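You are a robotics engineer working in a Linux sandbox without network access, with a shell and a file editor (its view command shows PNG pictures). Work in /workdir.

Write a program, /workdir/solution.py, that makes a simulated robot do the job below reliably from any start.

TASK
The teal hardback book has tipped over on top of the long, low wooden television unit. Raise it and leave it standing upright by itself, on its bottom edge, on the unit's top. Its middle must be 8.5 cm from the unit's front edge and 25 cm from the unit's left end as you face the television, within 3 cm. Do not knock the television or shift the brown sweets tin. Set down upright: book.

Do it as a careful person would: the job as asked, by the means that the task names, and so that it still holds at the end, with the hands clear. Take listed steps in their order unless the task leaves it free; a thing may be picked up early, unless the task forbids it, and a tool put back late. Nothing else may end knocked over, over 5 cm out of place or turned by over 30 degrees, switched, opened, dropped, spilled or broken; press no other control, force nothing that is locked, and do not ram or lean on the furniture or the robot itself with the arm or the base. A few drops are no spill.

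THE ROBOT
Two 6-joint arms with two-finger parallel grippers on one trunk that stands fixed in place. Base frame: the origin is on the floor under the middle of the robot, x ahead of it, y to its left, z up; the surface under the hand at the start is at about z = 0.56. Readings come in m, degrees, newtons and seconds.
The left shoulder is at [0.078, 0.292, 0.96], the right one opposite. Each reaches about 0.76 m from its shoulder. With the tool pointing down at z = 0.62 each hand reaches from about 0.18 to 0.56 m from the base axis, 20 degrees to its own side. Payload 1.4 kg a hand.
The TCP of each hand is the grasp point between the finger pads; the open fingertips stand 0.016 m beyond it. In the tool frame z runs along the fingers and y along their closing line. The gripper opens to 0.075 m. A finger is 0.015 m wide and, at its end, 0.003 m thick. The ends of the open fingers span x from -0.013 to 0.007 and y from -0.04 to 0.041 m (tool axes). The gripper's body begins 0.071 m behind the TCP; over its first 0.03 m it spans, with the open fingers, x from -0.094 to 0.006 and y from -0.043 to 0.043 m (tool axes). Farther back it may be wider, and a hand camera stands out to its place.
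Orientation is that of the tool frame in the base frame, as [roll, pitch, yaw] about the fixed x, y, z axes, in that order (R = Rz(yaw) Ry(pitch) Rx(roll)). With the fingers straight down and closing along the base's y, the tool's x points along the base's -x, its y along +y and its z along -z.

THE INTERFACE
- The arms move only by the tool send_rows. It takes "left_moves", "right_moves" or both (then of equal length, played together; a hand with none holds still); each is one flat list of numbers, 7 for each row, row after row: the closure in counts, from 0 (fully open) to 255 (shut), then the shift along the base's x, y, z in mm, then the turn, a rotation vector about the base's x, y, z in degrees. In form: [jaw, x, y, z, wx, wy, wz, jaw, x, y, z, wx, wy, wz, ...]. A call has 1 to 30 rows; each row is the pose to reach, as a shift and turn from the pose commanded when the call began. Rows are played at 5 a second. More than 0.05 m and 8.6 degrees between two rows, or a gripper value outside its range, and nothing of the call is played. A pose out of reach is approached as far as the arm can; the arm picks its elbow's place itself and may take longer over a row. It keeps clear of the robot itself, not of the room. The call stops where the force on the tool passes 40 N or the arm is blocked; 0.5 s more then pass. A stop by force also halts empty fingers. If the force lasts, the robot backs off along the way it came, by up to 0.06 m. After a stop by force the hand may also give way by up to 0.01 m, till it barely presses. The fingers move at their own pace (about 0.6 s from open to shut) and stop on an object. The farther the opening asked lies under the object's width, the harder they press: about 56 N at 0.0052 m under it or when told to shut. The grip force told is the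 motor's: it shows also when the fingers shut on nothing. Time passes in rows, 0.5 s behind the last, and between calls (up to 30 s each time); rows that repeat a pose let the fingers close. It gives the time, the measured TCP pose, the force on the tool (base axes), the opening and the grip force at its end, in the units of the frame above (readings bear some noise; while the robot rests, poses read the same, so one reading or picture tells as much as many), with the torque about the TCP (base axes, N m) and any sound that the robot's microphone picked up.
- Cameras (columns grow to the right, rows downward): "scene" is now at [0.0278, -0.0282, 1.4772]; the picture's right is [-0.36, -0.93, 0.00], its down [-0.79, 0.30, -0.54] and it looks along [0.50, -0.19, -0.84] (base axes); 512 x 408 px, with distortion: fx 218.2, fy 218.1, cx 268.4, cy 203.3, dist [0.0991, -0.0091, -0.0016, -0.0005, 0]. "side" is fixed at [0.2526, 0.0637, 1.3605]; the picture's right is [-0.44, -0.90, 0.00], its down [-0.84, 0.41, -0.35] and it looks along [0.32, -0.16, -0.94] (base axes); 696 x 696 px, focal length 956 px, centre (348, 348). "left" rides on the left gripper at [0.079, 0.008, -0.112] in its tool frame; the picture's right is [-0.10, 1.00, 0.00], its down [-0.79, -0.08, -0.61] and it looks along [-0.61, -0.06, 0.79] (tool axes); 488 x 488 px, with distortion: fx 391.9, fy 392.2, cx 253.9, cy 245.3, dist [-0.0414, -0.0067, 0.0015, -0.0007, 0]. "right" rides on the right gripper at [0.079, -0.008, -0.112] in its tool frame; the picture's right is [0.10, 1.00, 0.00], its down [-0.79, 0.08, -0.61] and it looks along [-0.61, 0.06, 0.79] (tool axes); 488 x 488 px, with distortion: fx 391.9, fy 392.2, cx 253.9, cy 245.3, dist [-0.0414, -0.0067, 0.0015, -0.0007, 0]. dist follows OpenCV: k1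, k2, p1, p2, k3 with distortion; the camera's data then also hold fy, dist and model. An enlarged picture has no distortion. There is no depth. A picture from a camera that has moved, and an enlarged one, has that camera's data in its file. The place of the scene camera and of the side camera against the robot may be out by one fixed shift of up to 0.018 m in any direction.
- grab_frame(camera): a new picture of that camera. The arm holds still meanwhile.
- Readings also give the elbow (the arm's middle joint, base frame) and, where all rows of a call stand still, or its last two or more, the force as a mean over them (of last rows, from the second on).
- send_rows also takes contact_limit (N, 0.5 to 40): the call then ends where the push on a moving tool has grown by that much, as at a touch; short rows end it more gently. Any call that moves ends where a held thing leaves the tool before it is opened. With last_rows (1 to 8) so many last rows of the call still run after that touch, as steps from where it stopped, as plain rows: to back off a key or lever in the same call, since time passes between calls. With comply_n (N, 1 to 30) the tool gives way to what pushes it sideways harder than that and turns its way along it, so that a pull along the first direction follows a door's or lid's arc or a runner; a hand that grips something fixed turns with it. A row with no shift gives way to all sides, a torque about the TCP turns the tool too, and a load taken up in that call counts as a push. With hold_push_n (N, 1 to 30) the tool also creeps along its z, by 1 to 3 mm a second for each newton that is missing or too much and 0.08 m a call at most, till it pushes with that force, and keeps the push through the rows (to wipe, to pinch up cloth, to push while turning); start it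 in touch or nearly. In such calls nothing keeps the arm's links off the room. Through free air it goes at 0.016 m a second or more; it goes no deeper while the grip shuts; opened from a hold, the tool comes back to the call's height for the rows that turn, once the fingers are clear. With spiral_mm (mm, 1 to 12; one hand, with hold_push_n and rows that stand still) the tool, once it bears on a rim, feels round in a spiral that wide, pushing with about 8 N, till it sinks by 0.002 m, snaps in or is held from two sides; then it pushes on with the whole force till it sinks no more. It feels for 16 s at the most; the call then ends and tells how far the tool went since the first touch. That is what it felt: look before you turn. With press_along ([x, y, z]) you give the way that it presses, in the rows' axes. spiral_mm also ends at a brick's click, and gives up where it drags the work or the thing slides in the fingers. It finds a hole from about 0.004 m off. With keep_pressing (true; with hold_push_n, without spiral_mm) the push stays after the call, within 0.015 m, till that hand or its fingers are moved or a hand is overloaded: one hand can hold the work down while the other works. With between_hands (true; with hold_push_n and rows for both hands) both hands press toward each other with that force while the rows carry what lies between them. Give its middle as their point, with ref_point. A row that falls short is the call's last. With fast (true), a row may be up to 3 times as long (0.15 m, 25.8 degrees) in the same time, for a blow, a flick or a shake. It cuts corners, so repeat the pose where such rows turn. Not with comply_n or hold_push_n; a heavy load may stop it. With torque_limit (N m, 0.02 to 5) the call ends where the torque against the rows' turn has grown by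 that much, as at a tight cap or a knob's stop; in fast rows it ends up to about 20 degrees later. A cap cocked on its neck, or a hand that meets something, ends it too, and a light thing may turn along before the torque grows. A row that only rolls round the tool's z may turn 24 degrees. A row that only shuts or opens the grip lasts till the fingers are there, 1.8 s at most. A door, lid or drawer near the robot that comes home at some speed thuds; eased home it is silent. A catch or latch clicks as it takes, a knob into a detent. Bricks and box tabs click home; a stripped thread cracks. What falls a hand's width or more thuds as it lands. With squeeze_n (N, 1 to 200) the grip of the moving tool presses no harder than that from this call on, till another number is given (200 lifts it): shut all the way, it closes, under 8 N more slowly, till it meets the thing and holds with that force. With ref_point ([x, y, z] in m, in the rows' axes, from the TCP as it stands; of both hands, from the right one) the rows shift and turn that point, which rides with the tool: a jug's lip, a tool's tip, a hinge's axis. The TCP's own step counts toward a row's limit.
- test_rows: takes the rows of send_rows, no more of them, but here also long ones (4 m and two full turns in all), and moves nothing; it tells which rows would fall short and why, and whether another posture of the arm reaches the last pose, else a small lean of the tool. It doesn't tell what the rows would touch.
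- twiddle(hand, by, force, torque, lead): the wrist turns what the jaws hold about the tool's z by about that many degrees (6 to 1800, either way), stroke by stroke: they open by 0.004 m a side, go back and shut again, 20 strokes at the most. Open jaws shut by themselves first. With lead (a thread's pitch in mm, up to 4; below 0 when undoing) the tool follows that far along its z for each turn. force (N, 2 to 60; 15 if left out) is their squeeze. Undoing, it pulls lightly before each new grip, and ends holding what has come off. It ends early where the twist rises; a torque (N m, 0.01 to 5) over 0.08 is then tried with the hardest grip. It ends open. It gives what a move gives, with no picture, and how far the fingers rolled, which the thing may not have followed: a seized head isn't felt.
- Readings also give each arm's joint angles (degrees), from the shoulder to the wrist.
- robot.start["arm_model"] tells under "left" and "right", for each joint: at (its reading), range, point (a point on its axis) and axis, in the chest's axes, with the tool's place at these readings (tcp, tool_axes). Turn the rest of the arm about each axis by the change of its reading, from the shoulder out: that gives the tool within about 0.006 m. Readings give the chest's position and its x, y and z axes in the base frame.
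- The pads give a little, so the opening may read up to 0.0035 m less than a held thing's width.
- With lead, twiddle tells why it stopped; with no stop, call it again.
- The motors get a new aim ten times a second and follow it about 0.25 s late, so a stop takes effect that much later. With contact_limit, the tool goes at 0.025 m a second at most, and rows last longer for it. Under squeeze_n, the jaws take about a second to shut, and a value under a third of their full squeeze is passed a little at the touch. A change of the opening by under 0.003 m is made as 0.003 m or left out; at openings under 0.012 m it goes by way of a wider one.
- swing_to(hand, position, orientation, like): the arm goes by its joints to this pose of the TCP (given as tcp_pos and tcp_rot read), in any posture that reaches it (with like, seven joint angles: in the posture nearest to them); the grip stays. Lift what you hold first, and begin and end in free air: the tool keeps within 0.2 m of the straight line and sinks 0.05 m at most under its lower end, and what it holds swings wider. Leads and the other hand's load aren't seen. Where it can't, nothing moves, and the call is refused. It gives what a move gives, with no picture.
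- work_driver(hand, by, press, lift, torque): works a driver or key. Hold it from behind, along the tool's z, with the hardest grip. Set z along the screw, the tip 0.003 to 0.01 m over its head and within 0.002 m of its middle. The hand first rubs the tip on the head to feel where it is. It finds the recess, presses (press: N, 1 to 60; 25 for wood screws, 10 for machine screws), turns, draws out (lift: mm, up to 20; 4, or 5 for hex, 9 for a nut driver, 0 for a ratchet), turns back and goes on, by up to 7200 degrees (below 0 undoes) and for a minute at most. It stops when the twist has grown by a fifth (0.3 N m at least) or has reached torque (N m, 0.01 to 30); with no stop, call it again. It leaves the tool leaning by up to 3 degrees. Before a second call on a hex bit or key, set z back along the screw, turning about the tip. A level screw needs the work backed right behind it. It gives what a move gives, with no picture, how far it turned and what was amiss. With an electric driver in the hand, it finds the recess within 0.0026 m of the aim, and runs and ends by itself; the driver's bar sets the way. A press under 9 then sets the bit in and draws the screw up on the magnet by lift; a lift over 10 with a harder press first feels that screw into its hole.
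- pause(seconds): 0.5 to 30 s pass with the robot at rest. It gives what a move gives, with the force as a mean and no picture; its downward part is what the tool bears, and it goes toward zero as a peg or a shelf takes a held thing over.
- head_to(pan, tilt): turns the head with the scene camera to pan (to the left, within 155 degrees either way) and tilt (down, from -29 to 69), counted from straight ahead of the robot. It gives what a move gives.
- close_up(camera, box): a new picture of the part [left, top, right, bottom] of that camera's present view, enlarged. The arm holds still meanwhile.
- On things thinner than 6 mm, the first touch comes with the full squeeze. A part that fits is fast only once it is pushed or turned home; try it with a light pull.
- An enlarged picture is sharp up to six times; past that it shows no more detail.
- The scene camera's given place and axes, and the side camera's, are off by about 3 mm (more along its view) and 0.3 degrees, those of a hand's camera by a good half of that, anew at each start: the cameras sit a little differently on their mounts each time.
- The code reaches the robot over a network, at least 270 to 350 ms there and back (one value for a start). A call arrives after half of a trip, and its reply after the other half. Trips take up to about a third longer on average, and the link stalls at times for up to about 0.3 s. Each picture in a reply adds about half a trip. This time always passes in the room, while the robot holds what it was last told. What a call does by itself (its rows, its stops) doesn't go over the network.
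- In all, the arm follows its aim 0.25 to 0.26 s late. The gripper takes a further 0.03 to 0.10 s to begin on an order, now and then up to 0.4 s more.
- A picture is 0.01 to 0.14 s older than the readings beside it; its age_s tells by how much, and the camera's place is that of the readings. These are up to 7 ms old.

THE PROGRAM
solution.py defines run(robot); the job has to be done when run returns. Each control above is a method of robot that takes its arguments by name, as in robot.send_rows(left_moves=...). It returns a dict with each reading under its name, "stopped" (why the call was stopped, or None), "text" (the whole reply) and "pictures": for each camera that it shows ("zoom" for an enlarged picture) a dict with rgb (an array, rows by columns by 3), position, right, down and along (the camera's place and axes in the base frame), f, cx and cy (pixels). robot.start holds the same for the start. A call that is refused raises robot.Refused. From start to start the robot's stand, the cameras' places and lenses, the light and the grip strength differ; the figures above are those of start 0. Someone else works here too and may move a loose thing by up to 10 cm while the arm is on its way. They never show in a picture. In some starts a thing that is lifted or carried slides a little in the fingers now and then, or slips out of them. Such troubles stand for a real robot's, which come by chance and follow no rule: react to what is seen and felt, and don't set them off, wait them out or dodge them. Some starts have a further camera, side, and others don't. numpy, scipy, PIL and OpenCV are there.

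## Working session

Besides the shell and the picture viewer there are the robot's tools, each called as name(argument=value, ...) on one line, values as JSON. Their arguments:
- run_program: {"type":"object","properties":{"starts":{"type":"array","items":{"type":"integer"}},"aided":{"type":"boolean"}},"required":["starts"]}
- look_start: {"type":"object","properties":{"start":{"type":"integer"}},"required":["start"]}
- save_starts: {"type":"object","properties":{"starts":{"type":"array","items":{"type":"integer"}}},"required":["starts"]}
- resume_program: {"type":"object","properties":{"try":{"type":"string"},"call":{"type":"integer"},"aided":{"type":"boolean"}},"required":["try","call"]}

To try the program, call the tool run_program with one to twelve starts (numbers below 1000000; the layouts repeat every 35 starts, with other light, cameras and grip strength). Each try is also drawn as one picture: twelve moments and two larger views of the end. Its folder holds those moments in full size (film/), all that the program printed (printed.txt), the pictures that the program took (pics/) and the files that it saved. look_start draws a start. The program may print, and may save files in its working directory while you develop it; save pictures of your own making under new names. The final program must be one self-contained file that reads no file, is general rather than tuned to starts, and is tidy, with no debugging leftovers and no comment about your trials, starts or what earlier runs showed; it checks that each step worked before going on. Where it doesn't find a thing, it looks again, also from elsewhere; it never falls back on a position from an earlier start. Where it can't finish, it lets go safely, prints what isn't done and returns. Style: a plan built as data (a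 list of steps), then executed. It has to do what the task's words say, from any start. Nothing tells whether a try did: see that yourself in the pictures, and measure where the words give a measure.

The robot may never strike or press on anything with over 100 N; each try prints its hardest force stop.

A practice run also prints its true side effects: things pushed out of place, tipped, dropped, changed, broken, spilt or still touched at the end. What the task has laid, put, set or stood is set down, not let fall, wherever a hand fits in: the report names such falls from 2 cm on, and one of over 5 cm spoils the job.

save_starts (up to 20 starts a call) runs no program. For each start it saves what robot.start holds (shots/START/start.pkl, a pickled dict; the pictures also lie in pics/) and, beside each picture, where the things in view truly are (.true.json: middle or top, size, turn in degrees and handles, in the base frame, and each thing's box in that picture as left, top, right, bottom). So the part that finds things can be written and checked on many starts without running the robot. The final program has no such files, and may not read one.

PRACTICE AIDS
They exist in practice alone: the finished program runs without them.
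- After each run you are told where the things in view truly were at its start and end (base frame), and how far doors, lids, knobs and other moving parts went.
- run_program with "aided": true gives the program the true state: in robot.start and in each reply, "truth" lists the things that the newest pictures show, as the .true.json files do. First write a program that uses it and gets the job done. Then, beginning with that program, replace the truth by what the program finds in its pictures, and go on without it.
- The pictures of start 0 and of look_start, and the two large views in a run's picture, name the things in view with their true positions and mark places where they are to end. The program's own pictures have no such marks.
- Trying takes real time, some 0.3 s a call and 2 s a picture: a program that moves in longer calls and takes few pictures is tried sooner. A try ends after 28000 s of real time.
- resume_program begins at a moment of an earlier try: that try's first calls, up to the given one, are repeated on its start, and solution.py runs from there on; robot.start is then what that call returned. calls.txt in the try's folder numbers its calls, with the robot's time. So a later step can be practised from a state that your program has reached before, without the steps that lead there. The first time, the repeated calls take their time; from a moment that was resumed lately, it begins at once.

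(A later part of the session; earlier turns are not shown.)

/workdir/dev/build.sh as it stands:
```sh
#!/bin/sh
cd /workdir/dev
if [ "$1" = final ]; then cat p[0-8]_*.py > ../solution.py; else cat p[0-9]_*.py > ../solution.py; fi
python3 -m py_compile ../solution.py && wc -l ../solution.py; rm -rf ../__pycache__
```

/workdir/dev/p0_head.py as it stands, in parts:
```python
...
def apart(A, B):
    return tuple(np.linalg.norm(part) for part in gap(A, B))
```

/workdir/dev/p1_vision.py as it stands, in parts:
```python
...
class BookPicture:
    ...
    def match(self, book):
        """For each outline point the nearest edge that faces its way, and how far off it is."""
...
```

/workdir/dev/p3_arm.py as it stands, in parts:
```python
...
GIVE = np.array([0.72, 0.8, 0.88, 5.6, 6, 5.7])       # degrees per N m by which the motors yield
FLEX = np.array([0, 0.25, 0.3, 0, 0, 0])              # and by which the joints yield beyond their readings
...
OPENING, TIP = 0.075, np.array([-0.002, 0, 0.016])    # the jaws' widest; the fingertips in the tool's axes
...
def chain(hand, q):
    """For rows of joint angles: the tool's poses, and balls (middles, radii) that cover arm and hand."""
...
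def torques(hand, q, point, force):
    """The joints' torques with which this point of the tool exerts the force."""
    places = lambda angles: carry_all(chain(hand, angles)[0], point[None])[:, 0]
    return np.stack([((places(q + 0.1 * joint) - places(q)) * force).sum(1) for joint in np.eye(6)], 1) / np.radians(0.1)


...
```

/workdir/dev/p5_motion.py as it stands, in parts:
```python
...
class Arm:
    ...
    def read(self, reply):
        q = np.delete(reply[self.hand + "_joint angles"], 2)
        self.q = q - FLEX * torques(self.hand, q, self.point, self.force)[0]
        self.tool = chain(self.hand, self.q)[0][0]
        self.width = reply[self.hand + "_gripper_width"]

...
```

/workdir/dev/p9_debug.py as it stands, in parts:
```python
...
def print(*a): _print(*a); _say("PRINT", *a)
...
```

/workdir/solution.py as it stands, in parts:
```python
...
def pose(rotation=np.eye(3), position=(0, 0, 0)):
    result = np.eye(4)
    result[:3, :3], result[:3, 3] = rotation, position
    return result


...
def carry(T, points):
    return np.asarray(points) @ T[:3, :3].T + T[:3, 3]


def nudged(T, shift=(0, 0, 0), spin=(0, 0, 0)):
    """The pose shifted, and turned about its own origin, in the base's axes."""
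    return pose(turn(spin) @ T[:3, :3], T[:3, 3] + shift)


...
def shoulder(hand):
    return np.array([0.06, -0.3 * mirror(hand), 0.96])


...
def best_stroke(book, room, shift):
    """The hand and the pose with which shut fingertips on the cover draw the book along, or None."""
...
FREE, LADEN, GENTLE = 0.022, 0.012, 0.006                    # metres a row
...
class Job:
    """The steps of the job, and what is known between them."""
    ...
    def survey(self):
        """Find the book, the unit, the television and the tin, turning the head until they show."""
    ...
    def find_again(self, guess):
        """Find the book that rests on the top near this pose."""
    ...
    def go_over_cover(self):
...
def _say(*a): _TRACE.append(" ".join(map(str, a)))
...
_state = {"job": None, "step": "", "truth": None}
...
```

```bash
cd /workdir && for r in runs/017* runs/018*; do cat $r/trace.txt | cut -c1-200 | tail -n +10; done
```

```text
   #14 check_unmoved c[225.9 152.6  16.2] up[ -0.   -0.1 -89.9] yaw-6 low0.0 sup[0.83, 1.0] TRUE [0.575, -0.083, 0.576] yaw-131.0 tilt90 z[0.56, 0.592] tin [0.69, 0.006, 0.577]
   stroke right [ 28.3   6.6 -28.1] z [-44.5  36.2 -81.9] shift [ -0.  -99.6   0. ]
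* draw the book over the front edge (call 14)
     #15 r q[ 23.3  75.1  81.7 -10.9 103.1  48.9] e[ 0.2 -1.6  1.8 -1.5  0.1 -0.3] mm[1.6 2.5 9. ] deg1.3 w0.0 F[0. 0. 0.] R[-4 -2  4]
     #16 r q[ 23.4  73.9  83.5 -14.5 102.8  48.8] e[ 0.1 -1.2  1.8 -3.6 -0.3 -0.1] mm[6.2 4.6 9.8] deg3.0 w0.0 F[-0.  -0.  -8.4] R[-1 -1 12]
     #17 r q[ 23.7  72.8  85.9 -18.7 102.7  48.8] e[ 0.3 -1.1  2.4 -4.2 -0.1  0. ] mm[3.  4.8 8. ] deg2.9 w0.0 F[ -0.   -0.  -16.8] R[-1 -1 21]
   !! call 18 send_rows stopped in row 25 (right hand): the arm was blocked (hand on something outside); the commanded pose is now the measured one | time: 155.2 left_tcp_pos: [0.3155, 0.1678, 1.5758]
     #18 r q[ 27.1  73.5  94.8 -29.6 105.3  52.9] e[0. 0. 0. 0. 0. 0.] mm[0. 0. 0.] deg0.0 w0.0 F[0. 0. 0.] R[-5 -3  8]
PRINT Could not draw the book over the front edge: the right arm was stopped: stopped in row 25 (right hand): the arm was blocked (hand on something outside); the commanded pose is now the measured on
     #19 r q[ 26.9  73.5  93.6 -27.9 105.   52.7] e[-0.2  0.  -1.2  1.7 -0.3 -0.2] mm[3.  0.4 1. ] deg0.6 w0.0 F[0. 0. 0.] R[-4 -2  4]
     #20 r q[ 26.7  65.3  97.7 -19.6 103.6  52.2] e[-0.2  1.4 -1.3  4.1 -1.4 -0.5] mm[-12.4  -3.9 -15.9] deg4.5 w0.0 F[0. 0. 0.] R[ 2  1 -4]
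     #22 r q[ 26.  -18.4  65.5  -3.4  91.5  20.7] e[ 2.  -3.4  0.5  6.6  1.5 -3.3] mm[-15.1  -3.7  -9.9] deg4.2 w0.0 F[0. 0. 0.] R[ 0  1 -2]
     #23 r q[ 26.4 -18.5  65.7  -3.5  92.   20.4] e[ 2.4 -3.5  0.7  6.5  2.  -3.6] mm[-15.2  -3.5 -10.3] deg4.2 w74.8 F[0. 0. 0.] R[ 1 -2 -2]
PRINT Not done: 
   #14 check_unmoved c[219.9 169.5  17.1] up[ -0.1  -0.5 -89.5] yaw-5 low0.0 sup[0.8, 1.0] TRUE [0.645, -0.119, 0.576] yaw-147.0 tilt90 z[0.56, 0.592] tin [0.746, -0.024, 0.577]
   stroke right [ 55.3  23.2 -28. ] z [-52.7  22.5 -81.9] shift [  -0.  -116.6    0. ]
* draw the book over the front edge (call 14)
     #15 r q[19.4 78.9 71.1 -5.2 92.5  3.6] e[ 0.  -0.2 -0.1  0.  -0.  -0. ] mm[1.8 0.7 2.2] deg0.3 w0.0 F[0. 0. 0.] R[-4 -2  4]
     #16 r q[19.4 77.8 71.5 -6.3 92.3  3.4] e[ 0.  -1.1  0.4 -1.1 -0.2 -0.2] mm[ 7.8  3.2 10.9] deg1.9 w0.0 F[-0.  -0.  -8.4] R[-4 -1 15]
     #17 r q[19.4 76.5 72.1 -7.  92.2  3.2] e[-0.  -1.2  0.6 -0.7 -0.1 -0.2] mm[5.2 2.  9.9] deg1.3 w0.0 F[ -0.   -0.  -16.8] R[-2  0 24]
   !! call 18 send_rows stopped in row 26 (right hand): the arm was blocked (hand on something outside); the commanded pose is now the measured one | time: 154.9 left_tcp_pos: [0.3135, 0.1677, 1.5797]
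     #18 r q[ 22.4  76.9  81.5 -19.2  95.8   4.2] e[0. 0. 0. 0. 0. 0.] mm[0. 0. 0.] deg0.0 w0.0 F[0. 0. 0.] R[-6 -4  5]
PRINT Could not draw the book over the front edge: the right arm was stopped: stopped in row 26 (right hand): the arm was blocked (hand on something outside); the commanded pose is now the measured on
     #19 r q[ 22.1  77.1  79.9 -17.2  95.3   4.2] e[-0.3  0.2 -1.6  2.  -0.5 -0. ] mm[ 3.3 -0.2  1.4] deg0.7 w0.0 F[0. 0. 0.] R[-4 -2  4]
     #20 r q[21.5 69.9 83.2 -8.8 93.7  4.3] e[-0.6  1.9 -2.2  4.7 -1.6  0.1] mm[-11.6  -5.7 -16.6] deg4.7 w0.0 F[0. 0. 0.] R[ 3  2 -4]
     #22 r q[ 21.4 -18.3  66.2  -5.1  85.2  26.5] e[-2.6 -3.3  1.2  4.9 -4.8  2.5] mm[-15.5  -3.3  -9.3] deg4.3 w0.0 F[0. 0. 0.] R[ 1 -2 -2]
     #23 r q[ 21.3 -18.3  66.2  -5.2  85.1  26.4] e[-2.7 -3.3  1.2  4.8 -4.9  2.4] mm[-15.6  -3.6  -9.1] deg4.2 w75.1 F[0. 0. 0.] R[ 0  0 -1]
PRINT Not done: 
```

```bash
cd /workdir/dev && cat > t16.py <<'EOF'
exec(open('lib.py').read())
import re
np.set_printoptions(precision=1)
for run in sys.argv[1:]:
    print(run)
    for line in open(glob.glob(f'/workdir/runs/{run}*/trace.txt')[0]):
        m=re.match(r'\s+#(\d+) (\w) q\[(.*?)\] e\[(.*?)\].*F\[(.*?)\]',line)
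        if m:
            q,e,F=(np.array(m.group(i).split(),float) for i in (3,4,5))
            if F[2]>-5: continue
            hand='left' if m.group(2)=='l' else 'right'
            for FF,ee in ((F,e),)+(((np.array([-6.9,8.5,-24]),0*e),) if F[2]<-16 else ()):
                t=torques(hand,q[None],TIP,FF)[0]; reading=q+FLEX*t; told=q-ee+(GIVE+FLEX)*t
                a,b=chain(hand,np.array([reading,told]))[0]; s,w=apart(a,b)
                print(m.group(1),FF,told-reading,'%.0f mm %.1f deg'%(s*1000,w))
EOF
python3 t16.py 011_start0 011_start12 016 017 018; grep -n "blocked" ../runs/017*/trace.txt | head -1 | cut -c1-700; cat ../runs/017*/calls.txt | sed -n 15,20p
```

```text
011_start0
30 [ -0.  -0. -15.] [ 0.   9.   3.5 12.9  1.8 -1.2] 173 mm 25.6 deg
31 [ -4.4   5.4 -15. ] [ 4.3  9.   4.  16.9 -9.1  0.5] 200 mm 31.8 deg
33 [ -4.4   5.4 -15. ] [  4.2   8.6   4.3  18.7 -11.6   0.3] 207 mm 34.2 deg
35 [ -4.4   5.4 -15. ] [  4.4   8.1   4.1  19.1 -11.3   0. ] 204 mm 34.0 deg
37 [ -4.4   5.4 -15. ] [  4.3   7.9   4.4  18.1 -11.7  -0.1] 201 mm 33.4 deg
39 [ -4.4   5.4 -15. ] [ 2.9  6.5  3.8 12.4 -9.2 -0.5] 159 mm 25.3 deg
011_start12
30 [ -0.  -0. -15.] [ 0.1  8.4  3.5 14.1  1.1 -2.3] 177 mm 26.7 deg
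31 [ -4.4   5.5 -15. ] [ 4.4  8.2  4.1 19.5 -9.2 -3.1] 210 mm 34.8 deg
33 [ -4.4   5.5 -15. ] [  4.2   7.4   4.3  20.6 -11.3  -3.6] 210 mm 36.2 deg
35 [ -4.4   5.5 -15. ] [  4.3   7.3   3.9  20.1 -10.5  -3.3] 202 mm 34.9 deg
37 [ -4.4   5.5 -15. ] [  4.4   6.9   4.3  18.5 -12.2  -3.6] 198 mm 34.4 deg
39 [ -4.4   5.5 -15. ] [-1.1 -3.5 -2.8 -7.5  2.1  0.3] 92 mm 14.2 deg
016
17 [ -0.  -0. -15.] [-0.1  9.5  1.8 15.4  0.9  0.2] 175 mm 26.8 deg
18 [ -5.    6.2 -15. ] [ 2.8  7.3  1.8 17.4 -5.7  2. ] 161 mm 27.4 deg
20 [ -5.    6.2 -15. ] [ 3.6  6.7  2.4 16.2 -9.2  2.9] 161 mm 27.4 deg
017
16 [-0.  -0.  -8.4] [-0.1  4.8  0.3  9.9 -0.1 -0.6] 93 mm 15.1 deg
17 [ -0.   -0.  -16.8] [-0.3  8.4  1.9 17.8 -0.6 -1.5] 174 mm 28.5 deg
17 [ -6.9   8.5 -24. ] [  4.3  11.2   7.2  23.  -12.6  -1. ] 268 mm 43.9 deg
018
16 [-0.  -0.  -8.4] [ 0.   4.8  1.8  6.8 -0.   0.2] 94 mm 13.4 deg
17 [ -0.   -0.  -16.8] [ 0.   8.7  3.9 12.6 -0.3  0.2] 173 mm 25.2 deg
17 [ -6.9   8.5 -24. ] [  4.3  11.8   7.8  21.6 -11.8   2.4] 270 mm 43.2 deg
16:   !! call 18 send_rows stopped in row 25 (right hand): the arm was blocked (hand on something outside); the commanded pose is now the measured one | time: 155.2 left_tcp_pos: [0.3155, 0.1678, 1.5758] left_tcp_rot: [-19.7, 36.1, -54.5] left_contact_force: [-0.1, -0.4, 1.6] left_wrist_torque: [0.0, 0.02, 0.06] left_gripper_width: 0.075 left_grip_force: 0.1 left_joint angles: [24.1, -14.8, 0.0, 64.7, -9.4, 90.6, 24.1] left_elbow: [0.016, 0.3188, 1.
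15 52.1 s send_rows
16 59.0 s send_rows
17 64.0 s send_rows
18 66.0 s send_rows
19 72.9 s send_rows
20 79.2 s send_rows
```

```bash
cd /workdir/dev && ./build.sh && cat > e3.py <<'EOF'
def _exp(robot):
    job = Job(robot); _state["job"] = job
    job.survey()
    shift = -0.1 * job.room.frame[:3, 1]
    hand, touch = best_stroke(job.book, job.room, shift)
    job.arm, job.touch, job.slide = job.arms[hand], touch, shift
    job.go_over_cover(); arm = job.arm; B = job.room.frame[:3, 1]
    def spot(tilt, roll):
        p = job.book[:3, 3] + 0.016 * Z + 0.02 * job.room.frame[:3, 0] - 0.01 * B
        d = p - shoulder(hand)
        R = Rotation.from_euler("ZYZ", [np.degrees(np.arctan2(d[1], d[0])), 180 - tilt, roll], degrees=True).as_matrix()
        return pose(R, p - R @ TIP)
    for P, tilt, roll, sign, pace, mode in VARIANTS:
        _say("=== variant", P, tilt, roll, sign, pace, mode)
        way = sign * B; T = spot(tilt, roll); start = job.book[:3, 3]
        try:
            arm.line(nudged(T, 0.04 * Z), LADEN); arm.line(T)
            if mode == "own":
                arm.line(arm.tool, force=-0.6 * P * Z)
                t0 = arm.tool
                arm.line(nudged(T, (arm.tool[2, 3] - T[2, 3] + 0.006) * Z), force=-P * Z)
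                t0 = arm.tool
                arm.line(nudged(arm.tool, 0.004 * way), force=0.45 * P * way - P * Z)
                arm.line(nudged(t0, 0.05 * way), pace)
                t1 = arm.tool
                arm.line(arm.tool, force=0 * Z)
            else:
                t0 = arm.tool
                rows = [[255, 0, 0, 0, 0, 0, 0]] * 12 + [[255, *(k * 6 * way), 0, 0, 0] for k in range(1, 19)]
                r = robot.send_rows(**{hand + "_moves": np.ravel(rows).tolist()}, hold_push_n=P, press_along=[0, 0, -1])
                _say(r["text"]); arm.read(r); arm.told = arm.goal = arm.q; t1 = arm.tool
            _say("   tool moved %.0f" % (1000 * (carry(t1, TIP) - carry(t0, TIP)) @ way))
        except Trouble as t:
            _say("   trouble", str(t)[:100])
        arm.line(nudged(arm.tool, 0.06 * Z), LADEN, force=0 * Z)
        if np.abs(arm.told - arm.q).max() > 2.5: _say("   resync", arm.told - arm.q); arm.told = arm.q
        job.find_again(nudged(job.book, 0.03 * way))
        _say("   BOOK moved %.0f" % (1000 * (job.book[:3, 3] - start) @ way))
_run = _exp
EOF
cat e3.py >> ../solution.py; echo 'VARIANTS=[(15,20,0,-1,.006,"own"),(19,20,0,1,.006,"own"),(19,20,0,-1,.015,"own"),(22,20,0,1,.006,"own"),(22,15,0,-1,.006,"own"),(19,35,0,1,.006,"own"),(22,20,0,-1,.006,"hold")]' >> ../solution.py
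```

```text
1385 ../solution.py
```

resume_program(try="011_start0", call=18, aided=true)

```text
start 0: the program ran to its end; ended at 301 s after 74 calls; force stops 0; side effects: books book5 is still touched; picture: runs/019_start0/film.png
truly, at the start (base frame, m): book middle [0.597, -0.013, 0.6], turned 39.0 degrees; television middle [0.217, -0.473, 0.8], turned -140.0 degrees; sweets tin middle [0.69, 0.006, 0.577], turned 130.0 degrees; television cord middle [0.537, -0.401, 0.592]
truly, at the end (base frame, m): book middle [0.504, 0.011, 0.576], turned -49.0 degrees; television rack top top [0.597, 0.009, 0.56], turned -140.0 degrees; sweets tin middle [0.69, 0.006, 0.577], turned 130.0 degrees; toy cupboard right door middle [0.358, -0.054, 0.332], turned to 0.0 degrees (shut 0.0, open 100.0); toy cupboard left door middle [0.55, 0.105, 0.332], turned to 0.0 degrees (shut 0.0, open 100.0)
truly, parts that move: toy cupboard right door turns from 0 (shut) to 100 (open) degrees: 0 at the start, 0 to 0 on the way, 0 at the end; toy cupboard left door turns from 0 (shut) to 100 (open) degrees: 0 at the start, 0 to 0 on the way, 0 at the end
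```

```bash
cd /workdir && for r in runs/019*; do cat $r/trace.txt | cut -c1-200 ; done
```

```text
   #6 measure c[225.4 152.6  16.1] up[ -0.1  -0.  -89.9] yaw-6 low-0.0 sup[0.97, 1.0] TRUE [0.575, -0.083, 0.576] yaw-131.0 tilt90 z[0.56, 0.592]
     #7 r q[ 23.9 -14.3  64.4 -10.2  90.2  24.3] e[ 0.1  0.1 -0.4 -0.2  0.  -0.1] mm[-2.  -0.4  2.5] deg0.5 w0.0 F[0. 0. 0.] R[ 1 -2  0]
     #9 r q[ 23.2  68.3  86.6  -8.  103.   48.7] e[ 0.1 -1.1  2.2 -1.5  0.  -0.5] mm[-4.7 -1.1  1.8] deg0.7 w0.0 F[0. 0. 0.] R[-5 -1  4]
   #10 check_unmoved c[225.4 152.6  16.1] up[ -0.1  -0.  -89.9] yaw-6 low-0.0 sup[0.84, 1.0] TRUE [0.575, -0.083, 0.576] yaw-131.0 tilt90 z[0.56, 0.592] tin [0.69, 0.006, 0.577]
=== variant 15 20 0 -1 0.006 own
     #11 r q[22.7 77.3 58.  24.3 89.4 -0.2] e[-0.1 -1.5  2.3 -1.3 -0.6 -0.2] mm[-1.7 -0.2  3.7] deg0.7 w0.0 F[0. 0. 0.] R[-6 -4  2]
     #12 r q[22.7 84.  52.7 23.2 89.4 -0.2] e[-0.1 -2.   2.3 -0.5 -0.6 -0.2] mm[-1.3 -0.   7.8] deg0.6 w0.0 F[0. 0. 0.] R[-7 -3  4]
     #13 r q[22.8 81.6 55.5 20.  89.3 -0.4] e[ 0.1 -2.4  2.8 -3.2 -0.1 -0.2] mm[ 8.   4.5 11.5] deg2.8 w0.0 F[-0. -0. -9.] R[-1 -1 14]
     #14 r q[22.8 80.4 56.2 19.4 89.4 -0.4] e[-0.  -0.9  2.2 -5.3 -0.6 -0.4] mm[11.5  6.2  2.8] deg4.1 w0.0 F[ -0.  -0. -15.] R[ 0 -1 14]
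     #15 r q[23.1 78.8 59.9 15.8 88.7 -0.4] e[-0.1 -1.3  3.  -3.2 -0.9 -0.4] mm[0.2 1.3 0.9] deg1.7 w0.0 F[ -4.3   5.2 -15. ] R[ 6 -5 15]
     #16 r q[27.6 76.2 65.9 12.8 91.1  3.6] e[-0.6 -1.2  3.1 -3.  -0.5 -0.9] mm[ 0.8 -5.1  0.2] deg1.2 w0.0 F[ -4.3   5.2 -15. ] R[ 8 -6 15]
     #17 r q[27.6 76.2 68.  11.8 90.4  3.6] e[ 0.   0.   2.1 -1.  -0.7 -0. ] mm[-10.   -3.   -8.2] deg1.3 w0.0 F[0. 0. 0.] R[ 1  0 -3]
   tool moved 46
     #18 r q[27.5 66.  74.2 15.6 89.9  3.5] e[-0.1 -0.6  1.8 -1.4 -0.5 -0.1] mm[-3.3 -1.2 -1.6] deg0.5 w0.0 F[0. 0. 0.] R[ 5  3 -3]
   #19 find_again c[227.1 133.   16.1] up[ -0.1  -0.  -89.9] yaw-7 low-0.1 sup[0.86, 1.0] TRUE [0.562, -0.068, 0.576] yaw0.0 tilt90 z[0.56, 0.592] tin [0.69, 0.006, 0.577]
   BOOK moved 20
=== variant 19 20 0 1 0.006 own
     #20 r q[25.  75.6 61.7 22.3 89.6  0.1] e[ 0.2 -1.4  2.  -1.1 -0.4  0.1] mm[-2.7  2.4  4. ] deg0.6 w0.0 F[0. 0. 0.] R[-7 -1  2]
     #21 r q[25.  81.8 57.7 19.7 89.6 -0.2] e[ 0.2 -2.2  2.9 -1.5 -0.4 -0.2] mm[-1.   3.   8.3] deg1.0 w0.0 F[0. 0. 0.] R[-6 -3  4]
     #22 r q[25.1 79.4 59.7 17.2 89.1 -0.4] e[ 0.1 -2.4  2.  -2.5 -0.5 -0.2] mm[ 8.9  6.6 14.4] deg2.9 w0.0 F[ -0.   -0.  -11.4] R[ 2  0 15]
     #23 r q[25.  78.1 60.8 16.5 89.1 -0.2] e[ 0.2 -0.8  2.3 -6.1 -0.9 -0.2] mm[11.5 10.4  2.2] deg4.7 w0.0 F[ -0.  -0. -19.] R[ 3  2 17]
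     #24 r q[24.5 77.5 62.9 13.8 89.4 -0.5] e[-0.1 -0.9  2.7 -3.   0.5  0.1] mm[ 0.2 -2.1 -1.4] deg1.3 w0.0 F[  5.4  -6.6 -19. ] R[-2  9 18]
     #25 r q[20.8 80.8 55.4 20.6 81.8 -3.3] e[ 1.1 -1.2  3.4 -0.9 -5.1  1.7] mm[-20.2  20.5  -2.7] deg5.8 w0.0 F[  5.4  -6.6 -19. ] R[-8 10 23]
     #27 r q[20.8 80.6 57.9 19.2 81.7 -3.8] e[ 0.  -0.2  2.5 -1.4 -0.1 -0.5] mm[-8.8 -3.4 -8.3] deg1.0 w0.0 F[0. 0. 0.] R[ 3  1 -4]
   tool moved 20
     #28 r q[20.7 70.2 65.2 22.2 81.4 -3.9] e[-0.1 -0.8  2.3 -1.6 -0.3 -0.1] mm[-3.9 -1.6 -2.1] deg0.3 w0.0 F[0. 0. 0.] R[ 5  1 -2]
   #29 find_again c[227.1 133.5  16.1] up[ -0.2  -0.  -89.8] yaw-7 low-0.2 sup[0.86, 1.0] TRUE [0.562, -0.069, 0.576] yaw41.0 tilt90 z[0.56, 0.592] tin [0.69, 0.006, 0.577]
   BOOK moved 1
=== variant 19 20 0 -1 0.015 own
     #30 r q[24.6 75.6 61.8 22.2 89.4 -0.3] e[-0.1 -1.4  2.2 -1.2 -0.6 -0.3] mm[-1.8 -0.4  3.6] deg0.7 w0.0 F[0. 0. 0.] R[-4 -3  3]
     #31 r q[24.6 82.1 56.9 20.5 89.6 -0.3] e[-0.1 -2.   2.2 -0.7 -0.4 -0.3] mm[0.5 0.  8.5] deg0.6 w0.0 F[0. 0. 0.] R[0 0 1]
     #32 r q[24.6 79.7 59.2 17.4 89.4 -0.5] e[ 0.  -2.4  2.3 -3.1 -0.2 -0.2] mm[10.2  5.2 13.6] deg3.1 w0.0 F[ -0.   -0.  -11.4] R[ 2  0 16]
     #33 r q[24.7 78.2 60.6 16.4 89.4 -0.3] e[-0.  -0.8  2.2 -6.2 -0.6 -0.3] mm[14.   7.9  3. ] deg4.9 w0.0 F[ -0.  -0. -19.] R[ 4  2 16]
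     #34 r q[25.1 76.7 63.9 12.6 88.6 -0.4] e[-0.  -1.2  2.8 -3.5 -1.  -0.5] mm[1.5 3.1 2.3] deg2.2 w0.0 F[ -5.4   6.6 -19. ] R[ 7 -6 21]
     #35 r q[30.  74.8 68.4 10.8 90.3  3.8] e[-0.2 -1.1  2.5 -2.7 -1.4 -0.9] mm[-1.   1.3  1. ] deg1.9 w0.0 F[ -5.4   6.6 -19. ] R[ 6 -8 21]
     #37 r q[30.  74.7 70.4 10.  89.5  3.7] e[ 0.  -0.1  2.  -0.8 -0.8 -0.1] mm[-10.1  -3.2  -7.2] deg1.4 w0.0 F[0. 0. 0.] R[-1 -1 -2]
   tool moved 52
     #38 r q[30.  64.6 76.  14.4 89.1  3.6] e[ 0.  -0.6  1.6 -1.1 -0.4 -0.1] mm[-3.4 -0.7 -0.9] deg0.4 w0.0 F[0. 0. 0.] R[ 5  3 -3]
   #39 find_again c[228.7  94.6  16. ] up[  0.    0.2 -89.8] yaw-8 low-0.4 sup[0.87, 1.0] TRUE [0.536, -0.04, 0.576] yaw-55.0 tilt90 z[0.56, 0.592] tin [0.69, 0.006, 0.577]
   BOOK moved 39
=== variant 22 20 0 1 0.006 own
     #40 r q[29.  73.2 67.3 18.9 89.6 -0.2] e[ 0.2 -1.4  2.4 -1.6 -0.4 -0.2] mm[-3.1  1.7  3.3] deg0.9 w0.0 F[0. 0. 0.] R[-6 -3  2]
     #41 r q[29.  79.7 62.4 17.3 89.5 -0.1] e[ 0.2 -1.9  2.  -0.7 -0.5 -0.1] mm[-0.9  3.4  8.6] deg0.9 w0.0 F[0. 0. 0.] R[-2  0  1]
     #42 r q[29.1 77.3 64.  15.2 89.  -0.3] e[ 0.1 -2.4  1.6 -2.1 -0.5 -0.2] mm[ 9.1  7.6 15.6] deg2.9 w0.0 F[ -0.   -0.  -13.2] R[ 0  1 18]
     #43 r q[29.  75.4 66.3 13.  89.  -0.3] e[ 0.2 -0.9  2.3 -6.8 -1.  -0.3] mm[12.8 12.5  3.7] deg5.4 w0.0 F[ -0.  -0. -22.] R[ 2  1 19]
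     #44 r q[28.6 74.9 68.3 10.7 89.4 -0.5] e[ 0.  -0.6  2.4 -2.5  0.6  0.2] mm[-1.8 -2.3 -2.7] deg0.9 w0.0 F[  6.2  -7.7 -22. ] R[-6  8 24]
     #45 r q[24.  77.3 63.  15.6 82.2 -3.8] e[ 0.5 -0.7  2.6 -0.9 -4.5  1.4] mm[-17.1  12.6  -4. ] deg4.9 w0.0 F[  6.2  -7.7 -22. ] R[-6  9 26]
     #47 r q[24.  77.1 65.1 14.4 82.2 -4.2] e[-0.  -0.2  2.1 -1.2  0.  -0.4] mm[-7.2 -3.5 -6.4] deg0.7 w0.0 F[0. 0. 0.] R[ 2  2 -2]
   tool moved 28
     #48 r q[23.9 67.1 71.3 18.3 81.8 -4.4] e[-0.1 -0.5  1.8 -1.2 -0.4 -0.2] mm[-4.2 -1.8 -2.8] deg0.4 w0.0 F[0. 0. 0.] R[ 5  2 -2]
   #49 find_again c[230.3 109.4  15.9] up[ -0.   0. -90.] yaw-8 low-0.2 sup[0.81, 1.0] TRUE [0.544, -0.052, 0.576] yaw-119.0 tilt90 z[0.56, 0.592] tin [0.69, 0.006, 0.577]
   BOOK moved 15
=== variant 22 15 0 -1 0.006 own
     #50 r q[27.  78.7 53.8 32.  89.5 -0.2] e[-0.2 -1.7  2.4 -1.2 -0.5 -0.2] mm[-0.6 -0.6  5. ] deg0.7 w0.0 F[0. 0. 0.] R[-6 -4  2]
     #51 r q[27.  85.2 49.3 30.2 89.4 -0.2] e[-0.2 -2.5  3.6 -1.4 -0.6 -0.2] mm[-1.7 -0.8  7.6] deg0.6 w0.0 F[0. 0. 0.] R[-7 -3  4]
     #52 r q[27.  82.3 51.6 27.6 89.3 -0.4] e[ 0.  -2.9  2.3 -2.6 -0.1 -0.2] mm[11.4  6.  16.6] deg3.1 w0.0 F[ -0.   -0.  -13.2] R[ 2  1 17]
     #53 r q[27.  80.7 52.9 26.9 89.3 -0.4] e[-0.2 -1.4  2.7 -5.8 -0.7 -0.4] mm[13.5  7.1  3.7] deg4.5 w0.0 F[ -0.  -0. -22.] R[ 1  0 24]
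     #54 r q[27.5 79.1 56.5 23.4 88.4 -0.4] e[ 0.1 -1.3  3.  -3.2 -1.  -0.4] mm[-0.3  3.6  0.8] deg1.9 w0.0 F[ -6.2   7.7 -22. ] R[ 7 -8 24]
     #55 r q[33.  76.9 61.5 22.6 89.1  4.3] e[ 0.6 -1.5  3.5 -1.6 -2.  -0.4] mm[-12.8   4.4  -0.8] deg2.4 w0.0 F[ -6.2   7.7 -22. ] R[ 7 -7 25]
     #57 r q[33.2 76.7 63.5 21.4 88.2  4.3] e[ 0.2 -0.2  2.  -1.2 -0.9  0. ] mm[-8.7 -0.4 -6.1] deg1.2 w0.0 F[0. 0. 0.] R[-1  0 -1]
   tool moved 62
     #58 r q[33.2 66.9 68.8 26.  88.   4.1] e[ 0.  -0.6  1.4 -0.7 -0.2 -0.2] mm[-3.1 -1.5 -0.8] deg0.3 w0.0 F[0. 0. 0.] R[ 5  3 -3]
   #59 find_again c[238.6  61.8  15.2] up[ -0.    0.1 -89.8] yaw-15 low-1.2 sup[0.88, 1.0] TRUE [0.507, -0.02, 0.576] yaw-58.0 tilt90 z[0.56, 0.592] tin [0.69, 0.006, 0.577]
   BOOK moved 48
=== variant 19 35 0 1 0.006 own
     #60 r q[ 32.3  64.6  95.8 -15.7  89.6   0. ] e[ 0.1 -0.7  1.1 -0.7 -0.4  0. ] mm[-2.7  0.9  2.5] deg0.6 w0.0 F[0. 0. 0.] R[1 2 0]
     #61 r q[ 32.3  71.2  91.6 -19.1  89.4  -0.1] e[ 0.1 -1.6  1.1 -0.8 -0.6 -0.1] mm[ 2.4  4.7 10.6] deg1.5 w0.0 F[0. 0. 0.] R[-5 -1  6]
     #62 r q[ 32.3  69.8  93.2 -22.5  89.1  -0.5] e[ 0.  -1.4  1.6 -3.4 -0.3 -0.4] mm[ 7.7  5.5 12.1] deg3.3 w0.0 F[ -0.   -0.  -11.4] R[ 0  1 14]
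     #63 r q[ 32.4  68.   95.1 -22.3  89.2  -0.4] e[ 0.2  0.6  1.5 -6.3 -0.8 -0.4] mm[5.6 8.2 0.5] deg4.3 w0.0 F[ -0.  -0. -19.] R[ 6  4 12]
     #64 r q[ 31.9  68.2  96.7 -25.5  89.4  -0.8] e[ 0.   0.1  1.8 -3.3  0.5  0. ] mm[-1.1 -2.3 -2. ] deg1.5 w0.0 F[  5.4  -6.6 -19. ] R[-2 10 18]
     #65 r q[ 27.   68.9  94.2 -21.4  80.9  -3.8] e[ 1.  -0.1  2.1 -1.3 -4.3  1.5] mm[-19.9  14.8  -4.3] deg5.0 w0.0 F[  5.4  -6.6 -19. ] R[-7  9 22]
     #67 r q[ 27.   69.2  95.7 -22.1  80.6  -4.1] e[ 0.   0.3  1.5 -0.7 -0.3 -0.3] mm[-9.4 -4.1 -7.1] deg1.1 w0.0 F[0. 0. 0.] R[ 3  2 -6]
   tool moved 25
     #68 r q[ 27.   57.7 102.  -17.   80.3  -4.3] e[ 0.  -0.4  1.3 -1.  -0.3 -0.2] mm[-3.7 -1.1 -0.5] deg0.4 w0.0 F[0. 0. 0.] R[ 4  1 -4]
   #69 find_again c[239.1  59.5  16.3] up[  0.2  -0.  -89.8] yaw-15 low-0.0 sup[0.88, 1.0] TRUE [0.507, -0.021, 0.576] yaw-58.0 tilt90 z[0.56, 0.592] tin [0.69, 0.006, 0.577]
   BOOK moved -2
=== variant 22 20 0 -1 0.006 hold
     #70 r q[32.4 70.3 73.7 15.4 89.5 -0.3] e[-0.  -1.   1.4 -1.  -0.5 -0.3] mm[-0.6  0.7  3.6] deg0.8 w0.0 F[0. 0. 0.] R[-6 -5  3]
     #71 r q[32.3 76.4 70.2 12.9 89.5 -0.2] e[-0.1 -1.8  1.9 -0.6 -0.5 -0.2] mm[-0.2  0.   8.1] deg0.7 w0.0 F[0. 0. 0.] R[-4 -3  6]
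time: 298.2
left_tcp_pos: [0.3099, 0.1696, 1.5795]
left_tcp_rot: [-18.5, 35.6, -53.9]
left_contact_force: [0.6, -0.1, -2.7]
left_wrist_torque: [-0.01, -0.04, -0.02]
left_gripper_width: 0.075
left_grip_force: 0.1
left_joint angles: [23.8, -15.3, 0.0, 64.7, -9.8, 89.9, 24.0]
left_elbow: [0.015, 0.32, 1.2149]
right_tcp_pos: [0.4803, 0.0327, 0.61]
right_tcp_rot: [-168.8, 26.0, -146.8]
right_contact_force: [-4.4, -13.2, 21.2]
right_wrist_torque: [-0.13, -0.12, 0.02]
right_gripper_width: 0.0
right_grip_force: 42.6
right_joint angles: [42.3, 81.1, 0.0, 61.1, 13.7, 105.0, 8.5]
right_elbow: [0.268, -0.1111, 1.001]
right joints allow a turn about the tool's z of: [110.0, -130.0]
chest position: [-0.0001, -0.0001, 0.9597]
chest axes: [[1.0, 0.0, 0.0003], [0.0, 1.0, 0.0002], [-0.0003, -0.0002, 1.0]]
head pan, tilt: [-8.7, 59.2]
   tool moved 48
     #73 r q[44.9 75.8 71.2 11.8 95.2 11.3] e[ 2.6  4.7  4.3 -6.2 -9.8  2.8] mm[-57.3  19.9 -58.3] deg11.1 w0.0 F[0. 0. 0.] R[ 3  2 -3]
   resync [-2.6 -5.3 -3.9  6.5  9.8 -2.8]
   #74 find_again c[222.6  34.8  18.1] up[  1.2   0.3 -88.8] yaw-16 low-0.1 sup[0.76, 1.0] TRUE [0.504, 0.011, 0.576] yaw-49.0 tilt90 z[0.56, 0.592] tin [0.69, 0.006, 0.577]
   BOOK moved 25
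```

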